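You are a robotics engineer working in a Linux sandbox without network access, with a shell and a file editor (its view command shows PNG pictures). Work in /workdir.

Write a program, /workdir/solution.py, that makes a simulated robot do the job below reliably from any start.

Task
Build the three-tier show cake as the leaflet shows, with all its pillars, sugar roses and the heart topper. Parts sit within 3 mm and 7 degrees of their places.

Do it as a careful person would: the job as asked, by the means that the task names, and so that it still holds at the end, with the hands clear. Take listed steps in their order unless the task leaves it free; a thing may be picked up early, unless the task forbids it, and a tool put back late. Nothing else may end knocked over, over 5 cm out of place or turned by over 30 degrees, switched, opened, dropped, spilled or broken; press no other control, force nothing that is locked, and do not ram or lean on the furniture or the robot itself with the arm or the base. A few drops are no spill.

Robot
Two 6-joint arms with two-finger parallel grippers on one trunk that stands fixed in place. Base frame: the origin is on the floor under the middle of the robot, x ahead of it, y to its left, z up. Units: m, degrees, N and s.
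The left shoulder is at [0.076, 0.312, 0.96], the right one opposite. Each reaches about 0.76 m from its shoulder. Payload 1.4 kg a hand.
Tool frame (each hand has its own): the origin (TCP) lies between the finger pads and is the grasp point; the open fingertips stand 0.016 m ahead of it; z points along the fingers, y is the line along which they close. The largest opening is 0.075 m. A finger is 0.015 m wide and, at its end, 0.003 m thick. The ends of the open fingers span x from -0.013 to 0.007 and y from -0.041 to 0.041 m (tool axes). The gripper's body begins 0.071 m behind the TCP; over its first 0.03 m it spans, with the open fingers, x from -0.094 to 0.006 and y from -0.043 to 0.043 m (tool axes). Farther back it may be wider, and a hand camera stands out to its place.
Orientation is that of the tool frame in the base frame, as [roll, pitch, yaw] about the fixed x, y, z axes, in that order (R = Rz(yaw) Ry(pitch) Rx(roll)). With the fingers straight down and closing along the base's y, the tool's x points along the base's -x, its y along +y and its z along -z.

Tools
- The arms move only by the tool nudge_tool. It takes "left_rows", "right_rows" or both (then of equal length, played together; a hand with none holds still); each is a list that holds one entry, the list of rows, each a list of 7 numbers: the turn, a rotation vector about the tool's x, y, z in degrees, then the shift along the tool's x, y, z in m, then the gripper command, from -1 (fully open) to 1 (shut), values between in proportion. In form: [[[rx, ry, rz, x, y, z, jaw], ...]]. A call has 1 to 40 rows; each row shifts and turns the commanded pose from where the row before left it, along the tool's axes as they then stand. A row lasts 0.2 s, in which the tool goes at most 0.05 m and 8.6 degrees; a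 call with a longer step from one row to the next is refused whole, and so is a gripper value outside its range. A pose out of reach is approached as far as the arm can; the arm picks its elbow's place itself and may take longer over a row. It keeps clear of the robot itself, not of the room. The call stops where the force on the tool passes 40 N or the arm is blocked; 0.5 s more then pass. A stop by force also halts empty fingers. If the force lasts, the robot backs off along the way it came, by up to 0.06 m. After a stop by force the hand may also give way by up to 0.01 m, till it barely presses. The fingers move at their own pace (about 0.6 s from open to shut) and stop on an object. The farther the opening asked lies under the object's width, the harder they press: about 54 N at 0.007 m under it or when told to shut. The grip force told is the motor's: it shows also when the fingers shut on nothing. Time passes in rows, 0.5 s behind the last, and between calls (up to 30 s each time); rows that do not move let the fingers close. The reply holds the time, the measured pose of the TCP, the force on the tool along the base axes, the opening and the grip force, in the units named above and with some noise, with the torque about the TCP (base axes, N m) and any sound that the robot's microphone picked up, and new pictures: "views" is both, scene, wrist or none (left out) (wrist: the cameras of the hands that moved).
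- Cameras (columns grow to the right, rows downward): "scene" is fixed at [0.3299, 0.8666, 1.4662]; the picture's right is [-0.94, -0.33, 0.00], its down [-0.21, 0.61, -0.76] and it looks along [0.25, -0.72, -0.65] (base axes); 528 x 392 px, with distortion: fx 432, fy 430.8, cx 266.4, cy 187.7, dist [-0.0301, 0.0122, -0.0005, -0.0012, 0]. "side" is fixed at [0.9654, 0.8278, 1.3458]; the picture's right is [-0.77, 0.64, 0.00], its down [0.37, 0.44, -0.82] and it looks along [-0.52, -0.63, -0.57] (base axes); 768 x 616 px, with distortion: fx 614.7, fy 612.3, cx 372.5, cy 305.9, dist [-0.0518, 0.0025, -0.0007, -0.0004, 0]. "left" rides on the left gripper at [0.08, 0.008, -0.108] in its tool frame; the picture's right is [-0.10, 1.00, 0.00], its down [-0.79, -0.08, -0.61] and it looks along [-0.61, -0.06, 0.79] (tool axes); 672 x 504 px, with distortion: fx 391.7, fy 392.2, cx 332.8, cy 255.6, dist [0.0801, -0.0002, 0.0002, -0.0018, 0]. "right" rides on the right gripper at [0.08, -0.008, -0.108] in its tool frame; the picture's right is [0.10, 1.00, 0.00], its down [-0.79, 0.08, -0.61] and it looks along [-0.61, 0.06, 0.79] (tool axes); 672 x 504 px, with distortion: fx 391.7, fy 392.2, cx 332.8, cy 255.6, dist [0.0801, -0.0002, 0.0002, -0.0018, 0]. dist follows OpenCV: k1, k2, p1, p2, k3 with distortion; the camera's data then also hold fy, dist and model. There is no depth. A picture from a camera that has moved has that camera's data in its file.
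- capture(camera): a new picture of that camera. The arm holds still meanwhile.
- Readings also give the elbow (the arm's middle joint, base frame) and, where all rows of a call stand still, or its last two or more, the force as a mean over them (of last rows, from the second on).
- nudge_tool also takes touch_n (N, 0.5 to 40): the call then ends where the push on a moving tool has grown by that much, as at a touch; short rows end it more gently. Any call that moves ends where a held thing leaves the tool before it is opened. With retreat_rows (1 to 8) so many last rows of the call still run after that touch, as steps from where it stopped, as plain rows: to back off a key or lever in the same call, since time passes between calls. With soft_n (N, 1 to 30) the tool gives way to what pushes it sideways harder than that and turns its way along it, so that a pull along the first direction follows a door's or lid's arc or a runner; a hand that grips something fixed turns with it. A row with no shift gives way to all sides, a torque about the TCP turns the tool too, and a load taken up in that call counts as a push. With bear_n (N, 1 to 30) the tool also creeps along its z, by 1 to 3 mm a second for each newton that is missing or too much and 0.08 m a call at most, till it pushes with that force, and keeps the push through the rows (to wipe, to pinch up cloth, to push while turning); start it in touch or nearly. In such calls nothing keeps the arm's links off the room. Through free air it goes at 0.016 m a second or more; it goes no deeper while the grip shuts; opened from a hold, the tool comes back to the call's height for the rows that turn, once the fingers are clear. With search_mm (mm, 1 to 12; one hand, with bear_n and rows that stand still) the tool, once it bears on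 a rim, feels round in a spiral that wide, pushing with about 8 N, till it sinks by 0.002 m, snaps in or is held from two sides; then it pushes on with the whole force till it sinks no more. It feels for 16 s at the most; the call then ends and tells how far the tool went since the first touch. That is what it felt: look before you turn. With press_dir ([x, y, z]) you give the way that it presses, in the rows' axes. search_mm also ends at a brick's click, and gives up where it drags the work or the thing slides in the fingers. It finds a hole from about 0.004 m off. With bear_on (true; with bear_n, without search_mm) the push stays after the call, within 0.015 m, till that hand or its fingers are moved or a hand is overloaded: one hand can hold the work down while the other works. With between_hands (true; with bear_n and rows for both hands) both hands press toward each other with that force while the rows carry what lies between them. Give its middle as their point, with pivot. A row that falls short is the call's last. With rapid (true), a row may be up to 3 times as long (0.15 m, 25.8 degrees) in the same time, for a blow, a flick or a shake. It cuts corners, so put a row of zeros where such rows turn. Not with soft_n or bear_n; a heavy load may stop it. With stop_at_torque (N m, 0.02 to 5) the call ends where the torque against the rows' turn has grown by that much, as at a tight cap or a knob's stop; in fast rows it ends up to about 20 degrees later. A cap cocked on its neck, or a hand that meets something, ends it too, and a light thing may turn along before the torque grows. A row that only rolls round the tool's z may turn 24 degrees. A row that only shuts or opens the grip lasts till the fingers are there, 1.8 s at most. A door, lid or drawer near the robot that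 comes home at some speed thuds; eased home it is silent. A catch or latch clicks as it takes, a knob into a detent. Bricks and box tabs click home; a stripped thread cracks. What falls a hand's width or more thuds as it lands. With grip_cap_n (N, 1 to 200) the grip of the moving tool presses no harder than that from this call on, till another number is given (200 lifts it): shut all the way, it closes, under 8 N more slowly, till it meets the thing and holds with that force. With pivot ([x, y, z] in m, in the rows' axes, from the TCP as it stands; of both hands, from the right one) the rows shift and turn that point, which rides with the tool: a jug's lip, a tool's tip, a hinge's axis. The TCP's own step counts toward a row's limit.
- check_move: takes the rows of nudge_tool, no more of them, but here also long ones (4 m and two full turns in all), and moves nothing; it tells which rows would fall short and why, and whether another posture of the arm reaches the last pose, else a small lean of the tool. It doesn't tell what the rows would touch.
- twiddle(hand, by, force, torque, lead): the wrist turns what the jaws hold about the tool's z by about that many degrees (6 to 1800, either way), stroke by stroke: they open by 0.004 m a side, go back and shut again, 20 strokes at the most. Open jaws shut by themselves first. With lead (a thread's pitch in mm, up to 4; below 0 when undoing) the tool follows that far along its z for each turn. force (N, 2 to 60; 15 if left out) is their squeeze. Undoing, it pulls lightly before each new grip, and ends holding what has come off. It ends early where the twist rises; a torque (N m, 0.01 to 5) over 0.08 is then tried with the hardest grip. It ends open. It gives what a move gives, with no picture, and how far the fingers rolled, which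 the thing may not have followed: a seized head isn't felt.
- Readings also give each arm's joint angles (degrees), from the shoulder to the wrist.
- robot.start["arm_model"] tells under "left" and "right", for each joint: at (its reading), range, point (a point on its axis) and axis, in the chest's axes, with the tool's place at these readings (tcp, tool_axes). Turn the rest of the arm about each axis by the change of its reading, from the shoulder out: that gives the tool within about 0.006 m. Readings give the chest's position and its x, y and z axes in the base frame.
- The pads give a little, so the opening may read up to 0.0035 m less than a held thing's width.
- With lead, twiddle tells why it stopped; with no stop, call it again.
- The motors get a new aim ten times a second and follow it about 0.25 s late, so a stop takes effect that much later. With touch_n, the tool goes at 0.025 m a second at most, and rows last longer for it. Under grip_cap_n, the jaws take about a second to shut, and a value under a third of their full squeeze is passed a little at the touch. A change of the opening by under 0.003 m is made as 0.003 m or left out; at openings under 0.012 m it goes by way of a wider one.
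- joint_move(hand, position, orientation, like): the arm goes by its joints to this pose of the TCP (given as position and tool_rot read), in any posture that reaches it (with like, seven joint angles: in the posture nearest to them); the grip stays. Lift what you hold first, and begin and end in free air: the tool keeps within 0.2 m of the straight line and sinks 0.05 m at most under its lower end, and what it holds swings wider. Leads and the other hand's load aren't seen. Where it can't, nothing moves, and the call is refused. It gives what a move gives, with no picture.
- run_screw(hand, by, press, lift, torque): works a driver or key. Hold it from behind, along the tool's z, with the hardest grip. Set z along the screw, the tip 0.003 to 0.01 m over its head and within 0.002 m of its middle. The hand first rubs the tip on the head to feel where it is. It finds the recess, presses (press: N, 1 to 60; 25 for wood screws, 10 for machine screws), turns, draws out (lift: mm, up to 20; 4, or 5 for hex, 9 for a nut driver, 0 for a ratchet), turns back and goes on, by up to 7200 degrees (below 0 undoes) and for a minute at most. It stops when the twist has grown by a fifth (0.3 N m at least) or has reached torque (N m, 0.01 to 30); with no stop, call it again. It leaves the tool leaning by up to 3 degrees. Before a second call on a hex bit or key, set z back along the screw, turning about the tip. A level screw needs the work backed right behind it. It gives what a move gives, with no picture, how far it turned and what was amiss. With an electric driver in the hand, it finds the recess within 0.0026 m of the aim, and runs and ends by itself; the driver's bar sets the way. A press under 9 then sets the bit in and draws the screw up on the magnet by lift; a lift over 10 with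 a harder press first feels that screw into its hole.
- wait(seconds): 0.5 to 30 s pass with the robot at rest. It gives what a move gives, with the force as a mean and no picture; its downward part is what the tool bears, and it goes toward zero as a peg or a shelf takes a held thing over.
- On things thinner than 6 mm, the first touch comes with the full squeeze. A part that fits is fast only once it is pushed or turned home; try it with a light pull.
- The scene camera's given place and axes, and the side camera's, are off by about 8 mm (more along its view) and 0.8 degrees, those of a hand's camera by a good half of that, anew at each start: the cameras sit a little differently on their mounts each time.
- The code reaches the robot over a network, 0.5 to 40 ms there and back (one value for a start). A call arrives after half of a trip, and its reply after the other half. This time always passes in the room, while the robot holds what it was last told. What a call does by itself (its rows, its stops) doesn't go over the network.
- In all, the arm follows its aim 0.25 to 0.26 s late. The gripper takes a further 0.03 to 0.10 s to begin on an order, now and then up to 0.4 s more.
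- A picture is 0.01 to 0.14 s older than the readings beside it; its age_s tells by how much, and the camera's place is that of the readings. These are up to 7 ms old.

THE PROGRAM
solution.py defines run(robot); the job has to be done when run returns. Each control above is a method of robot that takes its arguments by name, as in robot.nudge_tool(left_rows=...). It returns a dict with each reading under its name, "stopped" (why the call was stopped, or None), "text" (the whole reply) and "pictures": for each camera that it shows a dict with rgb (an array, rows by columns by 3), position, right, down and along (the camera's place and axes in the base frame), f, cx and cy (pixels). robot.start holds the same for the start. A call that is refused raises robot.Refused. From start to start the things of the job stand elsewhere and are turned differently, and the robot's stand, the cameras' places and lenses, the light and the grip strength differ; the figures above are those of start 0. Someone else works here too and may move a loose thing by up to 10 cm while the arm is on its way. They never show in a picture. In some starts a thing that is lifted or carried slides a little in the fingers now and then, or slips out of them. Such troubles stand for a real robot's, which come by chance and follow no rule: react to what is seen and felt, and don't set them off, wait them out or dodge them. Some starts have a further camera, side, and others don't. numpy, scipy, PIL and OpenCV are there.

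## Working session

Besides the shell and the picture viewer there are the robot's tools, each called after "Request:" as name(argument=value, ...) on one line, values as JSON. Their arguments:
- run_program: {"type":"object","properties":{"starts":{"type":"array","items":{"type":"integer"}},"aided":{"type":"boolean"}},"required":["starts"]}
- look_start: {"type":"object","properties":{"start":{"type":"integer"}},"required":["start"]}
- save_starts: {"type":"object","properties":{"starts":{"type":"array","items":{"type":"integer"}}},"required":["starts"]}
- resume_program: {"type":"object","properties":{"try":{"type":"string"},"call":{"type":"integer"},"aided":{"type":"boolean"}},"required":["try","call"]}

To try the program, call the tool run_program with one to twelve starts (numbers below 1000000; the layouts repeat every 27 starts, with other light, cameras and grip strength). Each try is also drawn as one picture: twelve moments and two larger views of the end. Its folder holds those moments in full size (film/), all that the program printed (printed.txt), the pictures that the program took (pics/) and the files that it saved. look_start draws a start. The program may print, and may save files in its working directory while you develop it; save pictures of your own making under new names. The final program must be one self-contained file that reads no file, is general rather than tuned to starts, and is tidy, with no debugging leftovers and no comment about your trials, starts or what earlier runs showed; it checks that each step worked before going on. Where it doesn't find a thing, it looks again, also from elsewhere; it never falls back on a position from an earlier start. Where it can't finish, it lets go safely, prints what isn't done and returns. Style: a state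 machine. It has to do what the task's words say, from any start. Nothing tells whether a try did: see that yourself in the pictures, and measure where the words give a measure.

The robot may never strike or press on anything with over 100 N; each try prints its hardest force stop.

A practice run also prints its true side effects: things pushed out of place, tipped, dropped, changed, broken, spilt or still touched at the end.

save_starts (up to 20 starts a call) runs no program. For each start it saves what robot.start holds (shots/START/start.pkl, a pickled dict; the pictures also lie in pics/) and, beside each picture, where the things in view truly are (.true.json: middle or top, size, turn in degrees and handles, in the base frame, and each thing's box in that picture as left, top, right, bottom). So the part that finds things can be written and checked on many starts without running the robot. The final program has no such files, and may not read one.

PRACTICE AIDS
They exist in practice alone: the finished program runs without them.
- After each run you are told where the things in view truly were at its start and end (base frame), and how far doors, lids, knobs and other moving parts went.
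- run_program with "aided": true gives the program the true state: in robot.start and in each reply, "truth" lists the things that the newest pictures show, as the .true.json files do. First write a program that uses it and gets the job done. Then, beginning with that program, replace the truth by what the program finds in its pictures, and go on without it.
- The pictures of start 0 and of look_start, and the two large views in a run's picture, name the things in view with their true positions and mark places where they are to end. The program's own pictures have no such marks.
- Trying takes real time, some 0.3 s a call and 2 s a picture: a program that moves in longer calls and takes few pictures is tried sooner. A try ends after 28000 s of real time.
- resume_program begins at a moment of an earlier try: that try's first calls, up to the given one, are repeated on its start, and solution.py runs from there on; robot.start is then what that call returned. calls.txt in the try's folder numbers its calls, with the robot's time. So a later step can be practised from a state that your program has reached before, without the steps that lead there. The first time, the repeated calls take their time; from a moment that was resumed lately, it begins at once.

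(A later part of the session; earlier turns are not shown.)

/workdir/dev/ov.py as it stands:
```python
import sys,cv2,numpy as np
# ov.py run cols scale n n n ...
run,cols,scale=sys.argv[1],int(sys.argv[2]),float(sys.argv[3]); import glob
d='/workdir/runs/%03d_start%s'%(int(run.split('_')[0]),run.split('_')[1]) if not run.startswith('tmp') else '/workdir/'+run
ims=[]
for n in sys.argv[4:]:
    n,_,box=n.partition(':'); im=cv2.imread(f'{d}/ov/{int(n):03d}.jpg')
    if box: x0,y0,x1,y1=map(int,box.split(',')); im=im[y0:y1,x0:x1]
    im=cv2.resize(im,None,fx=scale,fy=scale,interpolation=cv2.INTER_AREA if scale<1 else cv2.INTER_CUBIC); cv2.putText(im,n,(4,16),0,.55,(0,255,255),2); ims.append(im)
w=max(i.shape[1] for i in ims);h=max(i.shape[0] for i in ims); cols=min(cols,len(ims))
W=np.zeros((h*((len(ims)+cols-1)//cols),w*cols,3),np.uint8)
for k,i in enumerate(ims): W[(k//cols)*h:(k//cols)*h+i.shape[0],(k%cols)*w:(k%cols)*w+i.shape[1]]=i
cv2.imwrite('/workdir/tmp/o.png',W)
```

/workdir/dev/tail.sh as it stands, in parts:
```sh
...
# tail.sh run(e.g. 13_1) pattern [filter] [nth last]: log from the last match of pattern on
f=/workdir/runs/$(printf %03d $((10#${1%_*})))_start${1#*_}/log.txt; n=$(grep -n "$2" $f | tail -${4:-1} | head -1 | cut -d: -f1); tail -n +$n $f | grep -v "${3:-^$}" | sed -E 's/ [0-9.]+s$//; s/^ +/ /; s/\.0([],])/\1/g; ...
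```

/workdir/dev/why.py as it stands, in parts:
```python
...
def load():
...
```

View /workdir/runs/015_start1/film.png

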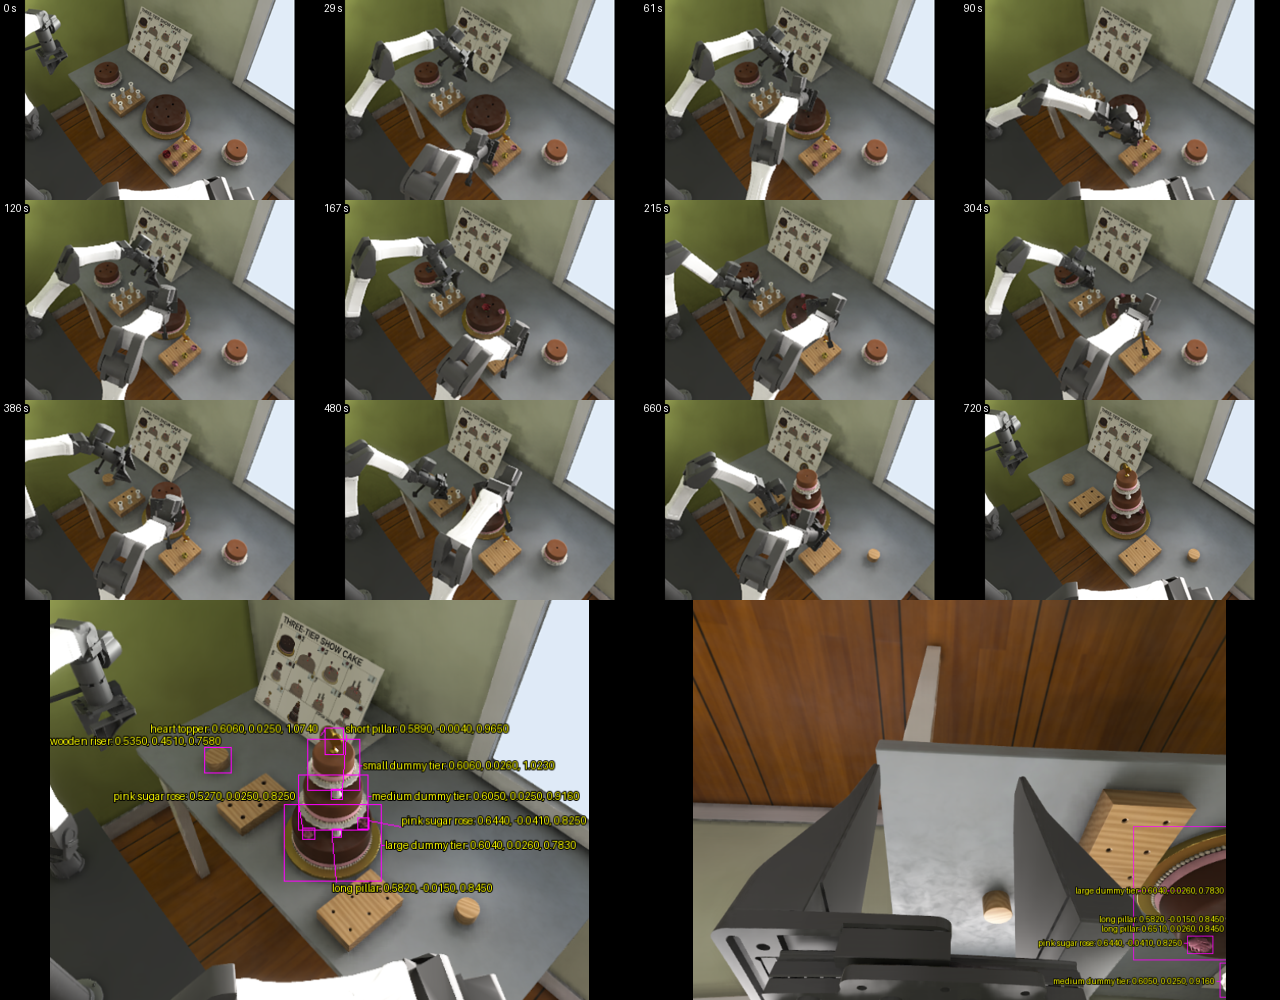

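```bash
cd /workdir && grep -n -E "pic(5[89]|6[0-9]|70) |sits long|== (insert|release|check|recover|survey)" runs/015_start1/log.txt | sed -n '/pic58/,/pic70/p' | sed -E 's/ [0-9.]+s$//; s/ +/ /g; s/, /,/g' | cut -c1-170; grep -h FAIL runs/015*/log.txt | grep -v inhand | grep -v "pic[1-5] " | cut -c1-150; python3 dev/ov.py 15_1 2 0.8 65 66
```

```text
313: pic58 L pillar rack: ok 0.86 moved 0.5mm 0.1deg at [505.4,246.3,740.0] yaw 2.4 
321: pic59 L long pillar: ok 0.92 moved 0.9mm 0.5deg at [446.1,271.0,821.7] yaw 2.3 inhand [34.2,-0.7,26.5] lean 0.5 
326: pic60 R large tier: ok 0.95 moved 0.5mm 0.0deg at [596.0,29.9,740.0] yaw 1.4 
327: pic60 R long pillar: ok 0.78 moved 0.3mm 0.3deg at [642.8,30.9,874.3] yaw 1.5 inhand [34.3,-0.7,26.4] lean 0.4 
328: pic61 L large tier: ok 0.86 moved 1.9mm 0.2deg at [596.2,29.6,740.0] yaw 1.4 
329: pic61 L long pillar: ok 0.88 moved 0.2mm 0.2deg at [643.1,31.7,874.0] yaw 1.4 inhand [34.2,-0.7,26.6] lean 0.5 
332: pic62 R large tier: ok 0.93 moved 0.1mm 0.0deg at [596.1,29.6,740.0] yaw 1.4 
333: pic62 R long pillar: ok 0.85 moved 0.5mm 0.0deg at [641.8,31.3,860.3] yaw 1.6 inhand [34.1,-0.6,26.6] lean 0.3 
334: pic63 L large tier: ok 0.89 moved 0.4mm 0.1deg at [596.0,29.6,740.0] yaw 1.4 
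335: pic63 L long pillar: ok 0.77 moved 0.2mm 0.2deg at [641.6,31.2,860.3] yaw 1.6 inhand [34.1,-0.7,26.6] lean 0.3 
337:== insert [297s c178] 
346: pic64 R large tier: ok 0.94 moved 0.1mm 0.1deg at [596.0,29.5,740.0] yaw 1.4 
347: pic64 R long pillar: ok 0.94 moved 0.1mm 0.2deg at [642.7,30.9,826.5] yaw 1.4 inhand [34.2,-0.7,26.6] lean 0.2 
349:== release [310s c186] 
355:== check [312s c189] 
356: pic65 R large tier: ok 0.91 moved 0.0mm 0.1deg at [596.0,29.5,740.0] yaw 1.3 
357: sits long pillar right False ['0.88'] off [1.6,2.4,-1.4] lean 1.9
358: pic66 L large tier: ok 0.89 moved 2.2mm 0.2deg at [596.2,29.9,740.0] yaw 1.5 
359: sits long pillar left False ['0.32'] off [10.0,11.0,-1.4] lean 8.7
361:== recover [314s c191] 
362:== survey [314s c191] 
366: pic67 R large tier: ok 0.92 moved 1.7mm 0.2deg at [596.1,29.5,740.0] yaw 1.3 
369: pic68 L pillar rack: ok 0.94 moved 2.1mm 0.3deg at [505.5,246.6,740.0] yaw 2.6 
376: pic69 L pillar rack: ok 0.92 moved 0.6mm 0.0deg at [505.4,246.6,740.0] yaw 2.6 
382: pic70 L pillar rack: ok 0.83 moved 0.9mm 0.1deg at [505.5,246.7,740.0] yaw 2.6 
   pic6 R small tier: FAIL r0.04 0.04 moved 0.0mm 0.0deg at [660.0, -330.0, 776.0] yaw -0.0 [('small tier', 0.04)] 0.7s
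   pic7 L small tier: FAIL r0.41 0.35 moved 0.0mm 0.0deg at [450.0, 200.0, 776.0] yaw -0.0 [('small tier', 0.35)] 0.7s
   pic182 L large tier: FAIL 0.00 moved 0.0mm 0.0deg at [611.6, 30.5, 740.0] yaw -4.6  0.1s
   pic181 R large tier: FAIL 0.00 moved 0.0mm 0.0deg at [597.5, 30.5, 740.0] yaw 0.9  0.1s
   pic6 R pillar rack: FAIL 0.06 moved 0.0mm 0.0deg at [660.0, -330.0, 740.0] yaw -0.0 [('pillar rack', 0.0), ('long pillar', 0.03), ('short pillar', 
   pic181 R large tier: FAIL 0.00 moved 0.0mm 0.0deg at [568.0, 29.3, 740.0] yaw 1.4  0.1s
   pic176 R large tier: FAIL 0.00 moved 0.0mm 0.0deg at [541.8, 31.1, 740.0] yaw -3.2  0.1s
   pic177 R large tier: FAIL 0.00 moved 0.0mm 0.0deg at [591.5, 25.3, 740.0] yaw -0.4  0.1s
```

View /workdir/tmp/o.png

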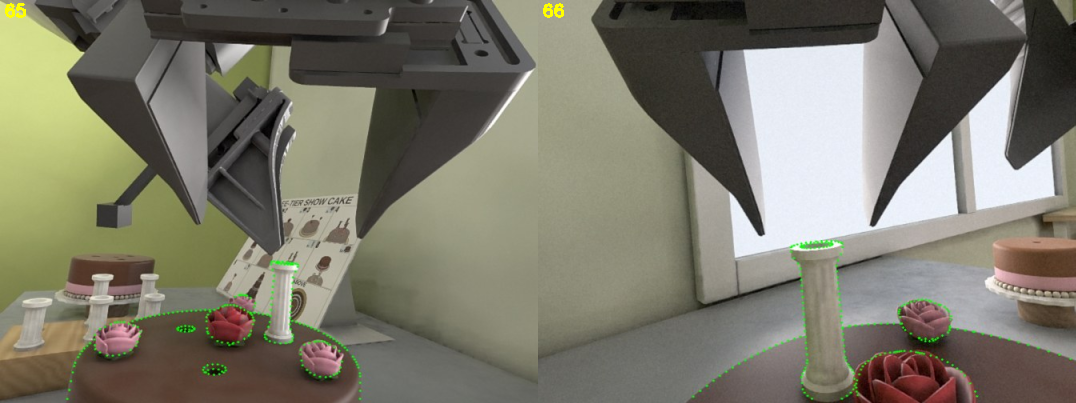

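```bash
cd /workdir && for r in 008 009 010; do echo $r; grep -n -E "large tier|== " runs/${r}_start0/log.txt | head -14 | sed -E 's/ +/ /g' | cut -c1-120; done 2>/dev/null | head -48; python3 - <<'EOF'
import pickle
for run in ('010_start0','015_start0'):
    rec=pickle.load(open(f'/workdir/runs/{run}/rec.pkl','rb'))
    print(run,[(n,r['clock'],[round(v,2) for v in r[k[:-5]+'_position']]) for n,(name,kw,r) in enumerate(rec[:16]) for k in kw if k.endswith('_rows')])
EOF
```

```text
008
009
1:== survey [0s c0] 
3: pic1 L large tier: ok r0.80 0.79 moved 66.1mm 7.2deg at [600.4, 23.0, 740.0] yaw -7.6 0.6s
9: pic2 R large tier: ok 0.87 moved 15.3mm 8.8deg at [601.4, 23.7, 740.0] yaw -5.2 0.1s
010
1:== survey [0s c0] 
3: pic1 L large tier: ok r0.75 0.78 moved 88.8mm 7.2deg at [610.8, 28.4, 740.0] yaw -6.5 0.7s
9: pic2 R large tier: ok 0.85 moved 7.6mm 8.1deg at [611.5, 29.0, 740.0] yaw -5.0 0.1s
33: pic7 L large tier: ok 0.78 moved 3.3mm 0.3deg at [611.3, 29.2, 740.0] yaw -4.4 0.1s
39: pic8 R large tier: ok 0.82 moved 6.3mm 0.7deg at [611.4, 30.5, 740.0] yaw -4.3 0.1s
42:== choose [43s c16] 
43:== reach [44s c16] red rose left tilt 43 cost 0.0 seat red rose
46:== post_watcher [49s c18] 
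49: pic10 R large tier: ok 0.17 0.19 r0.96 0.92 moved 92.8mm 0.6deg at [695.2, -10.5, 740.0] yaw -4.8 0.9s
50:== choose [60s c21] 
51:== reach [61s c21] red rose right tilt 55 cost 0.3 seat red rose
54:== post_watcher [66s c23] 
56: pic12 L large tier: ok 0.81 moved 3.2mm 0.5deg at [695.2, -12.7, 740.0] yaw -4.6 0.1s
57:== grasp [71s c25] 
010_start0 [(1, 3.6, [0.46, 0.11, 0.97]), (3, 9.6, [0.39, -0.1, 1.0]), (5, 13.8, [0.44, 0.34, 0.97]), (7, 17.9, [0.45, -0.31, 0.98]), (9, 20.4, [0.49, 0.33, 0.99]), (11, 23.0, [0.5, -0.32, 1.0]), (13, 26.4, [0.36, 0.2, 0.97]), (15, 30.3, [0.36, -0.19, 0.98])]
015_start0 [(1, 4.2, [0.46, 0.11, 0.97]), (3, 11.2, [0.38, -0.1, 1.0]), (5, 17.0, [0.44, 0.34, 0.97]), (7, 21.6, [0.45, -0.31, 0.98]), (9, 24.4, [0.49, 0.33, 0.99]), (11, 27.0, [0.5, -0.32, 1.0]), (13, 30.3, [0.36, 0.2, 0.97]), (15, 34.1, [0.36, -0.19, 0.97])]
```

```bash
cd /workdir && wc -l src/* && cat src/10_geometry* src/20_shapes* src/25_parts*
```

```text
  178 src/10_geometry.py
  197 src/20_shapes.py
  142 src/25_parts.py
   95 src/30_picture.py
  129 src/40_belief.py
  181 src/50_sight.py
  183 src/55_things.py
  204 src/60_hand.py
  165 src/70_plan.py
  191 src/80_bench.py
  291 src/90_build.py
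 1956 total
import itertools

import cv2
import numpy as np
from scipy.optimize import least_squares
from scipy.sparse.csgraph import dijkstra
from scipy.spatial import ConvexHull
from scipy.spatial.transform import Rotation

MM = 0.001
DEG = np.pi / 180
UP = np.array([0.0, 0.0, 1.0])


# ---------------------------------------------------------------- geometry

def turn(vectors):
    """Rotation matrices of rotation vectors."""
    vectors = np.array(vectors, float)
    return Rotation.from_rotvec(vectors.reshape(-1, 3)).as_matrix().reshape(*vectors.shape, 3)


def turn_vector(rotation):
    return Rotation.from_matrix(rotation).as_rotvec()


def about_z(degrees):
    return turn(np.multiply.outer(degrees, UP * DEG))


def frame(rotation=np.eye(3), position=(0.0, 0.0, 0.0)):
    pose = np.zeros(np.broadcast_shapes(np.shape(rotation)[:-2], np.shape(position)[:-1]) + (4, 4))
    pose[..., :3, :3], pose[..., :3, 3], pose[..., 3, 3] = rotation, position, 1
    return pose


def offset(x=0.0, y=0.0, z=0.0):
    return frame(position=(x, y, z))


def moved(pose, shift):
    return frame(pose[..., :3, :3], pose[..., :3, 3] + shift)


def rotate(rotation, vectors):
    return (rotation @ np.asarray(vectors)[..., None])[..., 0]


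def inverse(pose):
    back = np.swapaxes(pose[..., :3, :3], -1, -2)
    return frame(back, -rotate(back, pose[..., :3, 3]))


def apply(pose, points):
    """Points moved by a pose; many poses each move all the points."""
    shift = pose[:3, 3] if pose.ndim == 2 else pose[..., None, :3, 3]
    return np.asarray(points) @ np.swapaxes(pose[..., :3, :3], -1, -2) + shift


def orthonormal(matrix):
    u, _, vt = np.linalg.svd(np.asarray(matrix, float))
    return u @ vt


def length(vectors):
    return np.linalg.norm(vectors, axis=-1)


def unit(vectors):
    return vectors / np.maximum(length(vectors), 1e-12)[..., None]


def angle_about(axis, first, last):
    """The turn about `axis` (radians) that brings one direction round to another."""
    flat = (first * last).sum(-1) - (first * axis).sum(-1) * (last * axis).sum(-1)
    return np.arctan2((np.cross(first, last) * axis).sum(-1), flat)


def adjoint(pose):
    """Takes a twist (shift, turn) in a frame's own axes to one about the base's origin."""
    rotation = pose[:3, :3]
    return np.block([[rotation, np.cross(pose[:3, 3], rotation.T).T], [np.zeros((3, 3)), rotation]])


def yaw_of(pose):
    return np.arctan2(pose[1, 0] - pose[0, 1], pose[0, 0] + pose[1, 1]) / DEG


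def lean_of(pose):
    return np.arccos(np.clip(pose[2, 2], -1, 1)) / DEG


def wrap(degrees, period=360.0):
    return (degrees + period / 2) % period - period / 2


def ring_of(radius, angles):
    return [(radius * np.cos(a * DEG), radius * np.sin(a * DEG)) for a in angles]


def combinations(*ranges):
    """One array for each range; together they list every combination."""
    return np.array(list(itertools.product(*ranges)), float).T


def tool_rotation(heading, tilt, roll=0.0):
    """Fingers that lean by `tilt` from straight down toward `heading`, rolled about themselves."""
    lean = turn(np.multiply.outer(tilt, [0, -DEG, 0]))
    return about_z(heading) @ lean @ np.diag([-1.0, 1.0, -1.0]) @ about_z(roll)


def blend(first, last, shares):
    vector = turn_vector(first[:3, :3].T @ last[:3, :3])
    return frame(first[:3, :3] @ turn(np.multiply.outer(shares, vector)),
                 first[:3, 3] + np.multiply.outer(shares, last[:3, 3] - first[:3, 3]))


def apart(first, last):
    """Distance (m) and angle (degrees) between two poses."""
    return length(last[:3, 3] - first[:3, 3]), length(turn_vector(first[:3, :3].T @ last[:3, :3])) / DEG


class Chain:
    """Kinematics of an arm with an upright joint, three parallel ones, and two that meet in the wrist."""
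    JOINTS = [0, 1, 3, 4, 5, 6]
    LEAST_BEND = 12 * DEG

    def __init__(self, start, side):
        model = start['arm_model'][side]
        chest = frame(orthonormal(np.array(start['chest axes']).T), start['chest position'])
        self.rest = np.radians(model['at'])[self.JOINTS]
        self.low, self.high = np.radians(model['range'])[self.JOINTS].T
        self.points = apply(chest, np.array(model['point'])[self.JOINTS])
        self.axes = unit(np.array(model['axis'])[self.JOINTS] @ chest[:3, :3].T)
        self.tool = chest @ frame(orthonormal(np.array(model['tool_axes']).T), model['tcp'])
        steps = np.linalg.lstsq(np.c_[self.axes[4], -self.axes[5]], self.points[5] - self.points[4], rcond=None)[0]
        self.wrist = self.points[4] + steps[0] * self.axes[4]
        self.upper, self.fore = np.diff(self.points[1:4], axis=0)
        self.bent = angle_about(self.axes[1], self.upper, self.fore)
        self.low[2] = max(self.low[2], self.rest[2] - self.bent + self.LEAST_BEND)

    def links(self, angles):
        """How each link has moved from the posture at rest."""
        turns = turn((np.asarray(angles) - self.rest)[..., None] * self.axes)
        motions = frame(turns, self.points - rotate(turns, self.points))
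        for i in range(1, 6):
            motions[..., i, :, :] = motions[..., i - 1, :, :] @ motions[..., i, :, :]
        return motions

    def forward(self, angles):
        return self.links(angles)[..., 5, :, :] @ self.tool

    def solve(self, goals):
        """Joint angles for poses of the tool, whatever their ranges; not a number where out of reach."""
        (foot, shoulder, _, hinge), (upright, normal, _, _, swing, roll) = self.points[:4], self.axes
        motion = goals @ inverse(self.tool)
        wrist = rotate(motion[..., :3, :3], self.wrist) + motion[..., :3, 3]
        first = angle_about(upright, self.wrist - foot, wrist - foot)
        back = turn(np.multiply.outer(-first, upright))
        wrist, rotation = foot + rotate(back, wrist - foot), back @ motion[..., :3, :3]
        new_roll = rotate(rotation, roll)
        new_swing = unit(np.cross(normal, new_roll)) * np.sign(swing @ np.cross(normal, roll))
        pitch = angle_about(normal, swing, new_swing)
        pitched = turn(np.multiply.outer(pitch, normal))
        reach = wrist + rotate(pitched, hinge - self.wrist) - shoulder
        upper, fore, bent = self.upper, self.fore, self.bent
        cosine = (length(reach) ** 2 - upper @ upper - fore @ fore) / (2 * length(upper) * length(fore))
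        third = np.sign(bent) * np.arccos(np.clip(cosine, -1, 1)) - bent
        second = angle_about(normal, upper + rotate(turn(np.multiply.outer(third, normal)), fore), reach)
        changes = np.stack([first, second, third, pitch - second - third,
                            angle_about(new_swing, rotate(pitched, roll), new_roll),
                            angle_about(new_roll, new_swing, rotate(rotation, swing))], -1)
        middle = (self.low + self.high) / 2
        return np.where(np.abs(cosine)[..., None] < 1, middle + wrap(self.rest + changes - middle, 2 * np.pi), np.nan)

    def leeway(self, angles):
        """How far (degrees) the joints stand from the nearest end of a range."""
        return np.nan_to_num(np.minimum(angles - self.low, self.high - angles).min(-1) / DEG, nan=-180.0)


# ---------------------------------------------------------------- shapes

class Edges:
    """Points on the edges that a camera can see of a shape, with the material on either side."""
    FIELDS = ('points', 'along', 'outward', 'inner', 'outer', 'blur', 'label')

    def __init__(self, points, along, outward, inner, outer, blur, label):
        count = len(points)
        self.points, self.along, self.outward = points, along, outward
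        self.inner, self.outer, self.blur, self.label = (
            np.broadcast_to(value, count) for value in (inner, outer, blur, label))

    def __getitem__(self, keep):
        return Edges(*(getattr(self, name)[keep] for name in self.FIELDS))

    def placed(self, pose):
        rotation = pose[:3, :3]
        return Edges(apply(pose, self.points), self.along @ rotation.T, self.outward @ rotation.T,
                     self.inner, self.outer, self.blur, self.label)

    @staticmethod
    def join(pieces):
        pieces = [Edges(*[np.zeros((0, 3))] * 3, '', '', 1.0, '')] + pieces
        return Edges(*(np.concatenate([getattr(piece, name) for piece in pieces]) for name in Edges.FIELDS))


class Lathe:
    """A surface of revolution about a vertical axis.

    The profile lists (radius, height, material of the band that follows) in mm, with the solid to
    its left. `blur` tells how far the real outline strays from it, in mm.
    """

    def __init__(self, label, profile, centre=(0.0, 0.0), blur=0.0):
        self.label, self.blur, self.density = label, blur * MM, 2 if label == 'peg' else 1
        self.centre = np.array([*centre, 0.0])
        self.profile = np.array([row[:2] for row in profile]) * MM
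        self.materials = [row[2] for row in profile[:-1]]
        self.slopes = unit(np.diff(self.profile, axis=0))
        self.normals = self.slopes[:, ::-1] * [1, -1]

    def edges(self, eye, spacing):
        eye = eye - self.centre
        pieces = [self.rim(i, eye, spacing) for i in range(1, len(self.materials))]
        pieces += [self.limbs(i, eye, spacing / self.density) for i in range(len(self.materials))]
        return [piece for piece in pieces if piece is not None]

    def rim(self, i, eye, spacing):
        """The parts of a corner of the profile that show as an outline or a change of colour."""
        (radius, height), below, above = self.profile[i], self.materials[i - 1], self.materials[i]
        count = int(np.clip(2 * np.pi * radius / spacing, 14, 150))
        angle = np.arange(count) * 2 * np.pi / count
        radial = np.c_[np.cos(angle), np.sin(angle), np.zeros(count)]
        view = np.c_[radial @ eye - radius, np.full(count, eye[2] - height)]
        first, second = view @ self.normals[i - 1] > 0, view @ self.normals[i] > 0
        convex = self.slopes[i] @ self.normals[i - 1] < 0
        outline = (first != second) & convex
        border = first & second & (below != above)
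        inner, outer = np.where(first, below, above), np.where(border, above, '')
        keep = (outline | border) & (inner != '') & ~(border & (outer == ''))
        if not keep.any():
            return None
        out = np.where(outline[:, None], self.normals[i - 1] + self.normals[i], self.slopes[i - 1] + self.slopes[i])
        away = np.where(first[:, None], self.slopes[i - 1], -self.slopes[i])
        out = unit(np.where(outline[:, None], unit(out) * 0.01 + away, out))
        return Edges(self.centre + radius * radial + height * UP, np.cross(UP, radial),
                     out[:, :1] * radial + out[:, 1:] * UP, inner, outer, self.blur, self.label)[keep]

    def limbs(self, i, eye, spacing):
        """The two straight outlines of one band."""
        (radius, height), normal = self.profile[i], self.normals[i]
        width = length(self.profile[i + 1] - self.profile[i])
        count = int(width / spacing + 0.3)
        if normal[0] < 0.3 or not count or not self.materials[i]:
            return None
        cosine = (radius - (eye[2] - height) * normal[1] / normal[0]) / max(np.hypot(*eye[:2]), 1e-6)
        if abs(cosine) > 0.95:
            return None
        angle = np.arctan2(eye[1], eye[0]) + np.repeat([-1, 1], count) * np.arccos(cosine)
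        radial = np.c_[np.cos(angle), np.sin(angle), np.zeros(2 * count)]
        spots = self.profile[i] + np.tile((np.arange(count) + 0.5) / count, 2)[:, None] * width * self.slopes[i]
        return Edges(self.centre + spots[:, :1] * radial + spots[:, 1:] * UP,
                     self.slopes[i, 0] * radial + self.slopes[i, 1] * UP, normal[0] * radial + normal[1] * UP,
                     self.materials[i], '', self.blur, self.label)


class Hole:
    """A chamfered hole in a level face: the radii of its mouth and bore and the chamfer's depth, in mm."""

    def __init__(self, label, centre, height, size, material):
        self.label, self.material = label, material
        self.centre = np.array([*centre, height * MM])
        self.mouth, self.bore, self.depth = np.array(size) * MM

    def edges(self, eye, spacing):
        eye = eye - self.centre
        if eye[2] < 0.08 * np.linalg.norm(eye):
            return []
        pieces = []
        for radius, depth in ((self.mouth, 0.0), (self.bore, self.depth)):
            count = int(np.clip(3 * np.pi * radius / spacing, 8, 24))
            radial = np.c_[ring_of(1.0, np.arange(count) * 360 / count), np.zeros(count)]
            points = radius * radial - depth * UP
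            exits = points + (eye - points) * depth / (eye[2] + depth)
            shows = np.linalg.norm(exits, axis=1) < self.mouth + (-0.3 * MM if depth else MM)
            pieces.append(Edges(points + self.centre, np.cross(UP, radial), -radial, self.material, 'dark', 0.0, self.label)[shows])
        return pieces


def spaced(corners, spacing):
    """Evenly spaced points along a line through the corners, and its direction at each."""
    steps = np.diff(corners, axis=0)
    marks = np.r_[0, np.cumsum(np.linalg.norm(steps, axis=1))]
    count = max(2, int(marks[-1] / spacing))
    spots = (np.arange(count) + 0.5) / count * marks[-1]
    index = np.searchsorted(marks, spots) - 1
    along = unit(steps)[index]
    return corners[index] + along * (spots - marks[index])[:, None], along


class Wire:
    """An outline given by its corners (mm) and the direction that leads off the solid."""

    def __init__(self, label, corners, outward, material):
        self.label, self.corners, self.material = label, np.array(corners) * MM, material
        self.outward = np.array(outward, float)

    def edges(self, eye, spacing):
        points, along = spaced(self.corners, spacing)
        return [Edges(points, along, np.broadcast_to(self.outward, points.shape), self.material, '', 0.0, self.label)]


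class Slab:
    """A flat outline (mm, counter-clockwise) in the xy plane of `pose`, drawn out along its z."""

    def __init__(self, label, outline, thickness, material, pose=np.eye(4), blur=0.0):
        self.label, self.material, self.pose, self.blur = label, material, pose, blur * MM
        self.corners = np.c_[np.array(outline + outline[:1]) * MM, np.zeros(len(outline) + 1)]
        self.thickness = thickness * MM

    def edges(self, eye, spacing):
        eye = apply(inverse(self.pose), eye)
        points, along = spaced(self.corners, spacing)
        outward = np.cross(along, UP)
        wall = ((eye - points) * outward).sum(1) > 0
        pieces = []
        for height, sign in ((0.0, -1), (self.thickness, 1)):
            face = (eye[2] - height) * sign > 0
            away = np.where(wall[:, None], sign * UP, outward)
            piece = Edges(points + height * UP, along, away, self.material, '', self.blur, self.label)
            pieces.append(piece[wall != face].placed(self.pose))
        return pieces


class Hull:
    """A convex solid (corners in mm) that hides what lies behind it and that the arms keep clear of."""

    def __init__(self, corners):
        hull = ConvexHull(np.array(corners) * MM)
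        self.corners = hull.points[hull.vertices]
        self.planes = np.unique(hull.equations.round(6), axis=0)
        self.middle = (self.corners.min(0) + self.corners.max(0)) / 2
        self.radius = length(self.corners - self.middle).max()

    @staticmethod
    def drum(radius, low, high, centre=(0.0, 0.0)):
        sides = ring_of(radius, np.arange(0, 360, 15 if radius > 20 else 45))
        return Hull([(x + centre[0] / MM, y + centre[1] / MM, z) for x, y in sides for z in (low, high)])

    @staticmethod
    def box(*spans):
        return Hull(list(itertools.product(*spans)))

    def distance(self, points):
        return (points @ self.planes[:, :3].T + self.planes[:, 3]).max(-1)

    def hides(self, eye, points, grow):
        """Whether the solid, grown by `grow`, lies between the eye and each point."""
        height = self.planes[:, :3] @ eye + self.planes[:, 3] - grow
        rate = (points - eye) @ self.planes[:, :3].T
        crossing = -height / np.where(np.abs(rate) < 1e-12, 1e-12, rate)
        enter = np.where(rate < 0, crossing, 0).max(1)
        return enter < np.minimum(np.where(rate >= 0, crossing, 1).min(1), 1)


class Shape:
    def __init__(self, surfaces, hulls):
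        self.surfaces, self.hulls = surfaces, hulls

    def edges(self, eye, spacing):
        edges = Edges.join([piece for surface in self.surfaces for piece in surface.edges(eye, spacing)])
        hidden = np.zeros(len(edges.points), bool)
        for hull in self.hulls:
            hidden |= hull.hides(eye, edges.points + 4 * MM * unit(eye - edges.points), -0.8 * MM)
        return edges[~hidden]


# ---------------------------------------------------------------- the kit (mm)

SMALL_HOLE, BIG_HOLE, SOCKET = (4.5, 2.6, 1.9), (7.1, 5.1, 1.9), (7.3, 4.2, 3.2)
LARGE_HEIGHT, MEDIUM_HEIGHT, SMALL_HEIGHT, RACK_HEIGHT, RISER_HEIGHT = 87.0, 66.0, 56.0, 36.0, 36.0
LONG_PILLAR, SHORT_PILLAR = 62.0, 46.0
BOARD_RADIUS = 125 * MM
MEDIUM_SIZE, SMALL_SIZE = (~81.2, ~68.0, MEDIUM_HEIGHT), (~56.5, ~44.6, SMALL_HEIGHT)
CENTRE = (0.0, 0.0)
LONG_PILLAR_SPOTS = ring_of(~46.1 * MM, (0, 120, -120))
SHORT_PILLAR_SPOTS = ring_of(~33.9 * MM, (0, 120, -120))
ROSE_SPOTS = ring_of(~78.1 * MM, (60, -60, 180))
RACK_SPOTS = [(x * MM, y * MM) for x in (-58, 0, 58) for y in (28, -28)]


def icing(radius, base, top):
    """Profile of a cake with its ribbon."""
    round_edge = [(radius - ~6.6 * (1 - np.cos(a)), top - ~4.2 * (1 - np.sin(a)), 'cake') for a in np.linspace(0, np.pi / 2, 5)]
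    return [(radius + 0.6, base + 4, 'cake'), (radius + 0.6, base + ~6.7, 'pink'), (radius + 0.6, base + ~20.9, 'cake'), *round_edge, (0, top, '')]


def cake_hull(radius, base, top):
    return Hull([(x, y, z) for r, z in ((radius, base), (radius, top - 4), (radius - 4, top))
                 for x, y in ring_of(r, range(0, 360, 15))])


def large_shape():
    board, radius = ~12.9, ~99.6
    drum = [(0, 0, ''), (~124.2, 0, 'gold'), (~124.6, board - 1.5, 'gold'), (~123.3, board, 'gold'), (0, board, '')]
    surfaces = [Lathe('board', drum), Lathe('cake', icing(radius, board, LARGE_HEIGHT))]
    surfaces += [Hole('hole', spot, LARGE_HEIGHT, SMALL_HOLE, 'cake') for spot in [CENTRE] + ROSE_SPOTS]
    surfaces += [Hole('hole', spot, LARGE_HEIGHT, BIG_HOLE, 'cake') for spot in LONG_PILLAR_SPOTS]
    return Shape(surfaces, [Hull.drum(125, 0, board), cake_hull(radius, board, LARGE_HEIGHT)])


def tier_shape(plate, radius, height, peg_spots, hole_spots):
    """A tier on its plate, with the pegs under it; heights count from the plate's underside."""
    thick = ~5.2
    peg = [(0, -11, 'white'), (~1.4, -11, 'white'), (~4.1, ~-9.7, 'white'), (~3.9, 0, '')]
    surfaces = [Lathe('plate', [(0, 0, 'white'), (plate, 0, 'white'), (plate, thick, 'white'), (0, thick, '')], blur=1.0),
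                Lathe('cake', icing(radius, thick, height)), Hole('hole', CENTRE, height, SMALL_HOLE, 'cake')]
    surfaces += [Hole('hole', spot, height, BIG_HOLE, 'cake') for spot in hole_spots]
    surfaces += [Lathe('peg', peg, spot) for spot in peg_spots]
    return Shape(surfaces, [Hull.drum(plate + 1, 0, thick), cake_hull(radius, thick, height)])


def riser_shape():
    return Shape([], [Hull.drum(26, 0, RISER_HEIGHT)])


def rack_shape(hole, empty):
    x, y = ~84.5, ~53.7
    outline = [(-x, -y), (x, -y), (x, y), (-x, y)]
    surfaces = [Slab('rack', outline, RACK_HEIGHT, 'wood')]
    surfaces += [Hole('hole', spot, RACK_HEIGHT, hole, 'wood') for spot in empty]
    return Shape(surfaces, [Hull.box((-x, x), (-y, y), (0, RACK_HEIGHT))])


def pillar_shape(height, loose):
    """Heights count from the flange that it stands on; the peg shows only while it is loose."""
    flange, shaft, peg = ~11.8, ~8.6, ~5.0
    rows = [(0, 0), (flange, 0), (flange, ~3.6), (~10.5, ~5.6), (shaft, ~9.8), (~8.3, height - ~8.7),
            (flange, height - ~3.3), (flange, height), (0, height)]
    surfaces = [Lathe('body', [(*row, 'white') for row in rows]), Hole('socket', CENTRE, height, SOCKET, 'white')]
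    if loose:
        surfaces.append(Lathe('peg', [(*row, 'white') for row in ((0, -26), (~3.0, -26), (peg, ~-22.5), (peg, 0))]))
    return Shape(surfaces, [Hull.drum(flange, 0, 3.5), Hull.drum(shaft, 0, height), Hull.drum(flange, height - 4, height)])


def pin(material):
    return Lathe('peg', [(*row, material) for row in ((0, -22), (~0.8, -22), (~2.1, ~-19.0), (~2.1, 0))])


def rose_shape(colour, width, loose):
    rows = width / 26 * np.array([(0, 2.5), (~8.0, ~2.8), (~12.1, ~5.9), (~13.5, ~13.2), (~12.4, ~15.4), (~4.6, ~19.4), (0, 18.5)])
    surfaces = [Lathe('bloom', [(*row, colour) for row in rows], blur=width / 26)] + [pin('white')] * loose
    bloom = Hull([(x, y, z) for r, z in rows[1:-1] for x, y in ring_of(r, range(0, 360, 45))])
    return Shape(surfaces, [bloom, Hull.drum(0.42 * width, -1.5, 1.5)])


def heart_shape(loose):
    """The heart stands in the plane x = 0."""
    t = np.linspace(2 * np.pi, 0, 40, endpoint=False)
    outline = list(zip(~23.6 * np.sin(t) ** 3,
                       ~37.4 + ~1.48 * (13 * np.cos(t) - 5 * np.cos(2 * t) - 2 * np.cos(3 * t) - np.cos(4 * t))))
    thick = ~5.4
    upright = frame(np.array([[0, 0, 1.0], [1, 0, 0], [0, 1, 0]]), (-thick / 2 * MM, 0, 0))
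    foot = [(*row, 'gold') for row in ((0, 0), (~8.8, 0), (~8.8, ~1.6), (~2.4, ~3.7), (~2.6, 14))]
    surfaces = [Slab('heart', outline, thick, 'gold', upright), Lathe('foot', foot)] + [pin('gold')] * loose
    plate = Hull([(x, y, z) for y, z in outline for x in (-thick / 2, thick / 2)])
    return Shape(surfaces, [plate, Hull.drum(9, 0, 3)])


def finger_shape(side, barred):
    """A finger whose pad lies in the plane y = 0 and whose back faces `side` (1 or -1) along y."""
    back = [(~5.6, ~3.4, ~12.0), (~5.9, ~7.5, ~-12.1), (~5.8, ~23.6, ~-50.3), (~3.1, ~25.6, ~-61.5)]
    far = [(~-5.2, ~-0.0, ~14.4), (~-18.1, ~0.1, ~1.2), (~-48.7, ~2.2, ~-32.7)]
    flip = np.array([1.0, side, 1.0])
    surfaces = [Wire('back', back[:3 + barred] * flip, (0, side, 0.3), 'finger'), Wire('far', far * flip, (-1, -side, 1), 'finger'),
                Wire('tip', [(6, 0.7, ~14.3), (6, 2.5, ~14.7)] * flip, (0, 0, 1), 'finger')]
    if barred:
        surfaces.append(Wire('bar', [(7, -20, ~-64.5), (7, -3, ~-64.5)] * flip, (0, 0, 1), 'finger'))
    waist = [(7, 0, -12), (7, 7.5, -12), (-30, 0, -12), (-30, 7.5, -12)]
    blade = Hull((waist + [(6, 0, 15.5), (6, 3, 15.5), (-6, 0, 15.5), (-6, 3, 15.5)]) * flip)
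    root = Hull((waist + [(7, 24, -50), (7, 27, -65), (7, 27, -80), (7, 2, -80), (-64, 2, -50), (-64, 22, -50),
                          (-94, 2, -70), (-94, 22, -70), (-94, 2, -80), (-94, 22, -80)]) * flip)
    return Shape(surfaces, [blade, root])


def palm_shape():
    """The gripper's body and its motor."""
    motor = [(x - 44, y, z) for x, y in ring_of(33, range(0, 360, 45)) for z in (-101, -215)]
    return Shape([], [Hull.box((-94, 7), (-46, 46), (-101, -71)), Hull(motor)])


def camera_shape(place):
    """A hand's camera on its bracket."""
    around = np.array(list(itertools.product((-1, 1), repeat=3)))
    return Shape([], [Hull(place / MM + (6, 0, -8) + 15 * around),
                      Hull([*(place / MM + 6 * around), *((-20, 0, -135) + 6 * around)])])


def finger_balls():
    """Rows of x, y, z, radius and wanted clearance for a finger whose back faces +y."""
    levels = ((15.5, -6, 0, 3, 2.5), (2, -18, 0, 5, 3), (-12, -30, 0, 7.5, 3), (-31, -47, 1, 16, 3),
              (-50, -64, 2, 24, 3), (-68, -94, 2, 26, 3))
    return np.array([(x, y, z, 0, need) for z, far, pad, back, need in levels
                     for x in np.linspace(far, 6.5, 2 + int(-far / 17)) for y in (pad, back)]) * MM


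def on_finger(points, margin):
    """Whether points (in the tool's axes) lie within a margin of a finger's outline, as seen along y."""
    across, back = points[..., 0], 15.5 * MM - points[..., 2]
    return (back > -margin) & (across < 6.5 * MM + margin) & (across + 0.88 * back > -6 * MM - 1.33 * margin)


def palm_balls(camera):
    rows = [(x, y, z, 0, 7) for x in (7, -27, -60, -94) for y in (-43, -14, 14, 43) for z in (-71, -101)]
    rows += [(-44, 0, z, 34, 10) for z in (-120, -155, -190)]
    rows += [(*(camera / MM + (6, 0, -8)), 18, 7), (55, camera[1] / MM, -122, 8, 7), (25, 0, -128, 8, 7)]
    return np.array(rows) * MM
```

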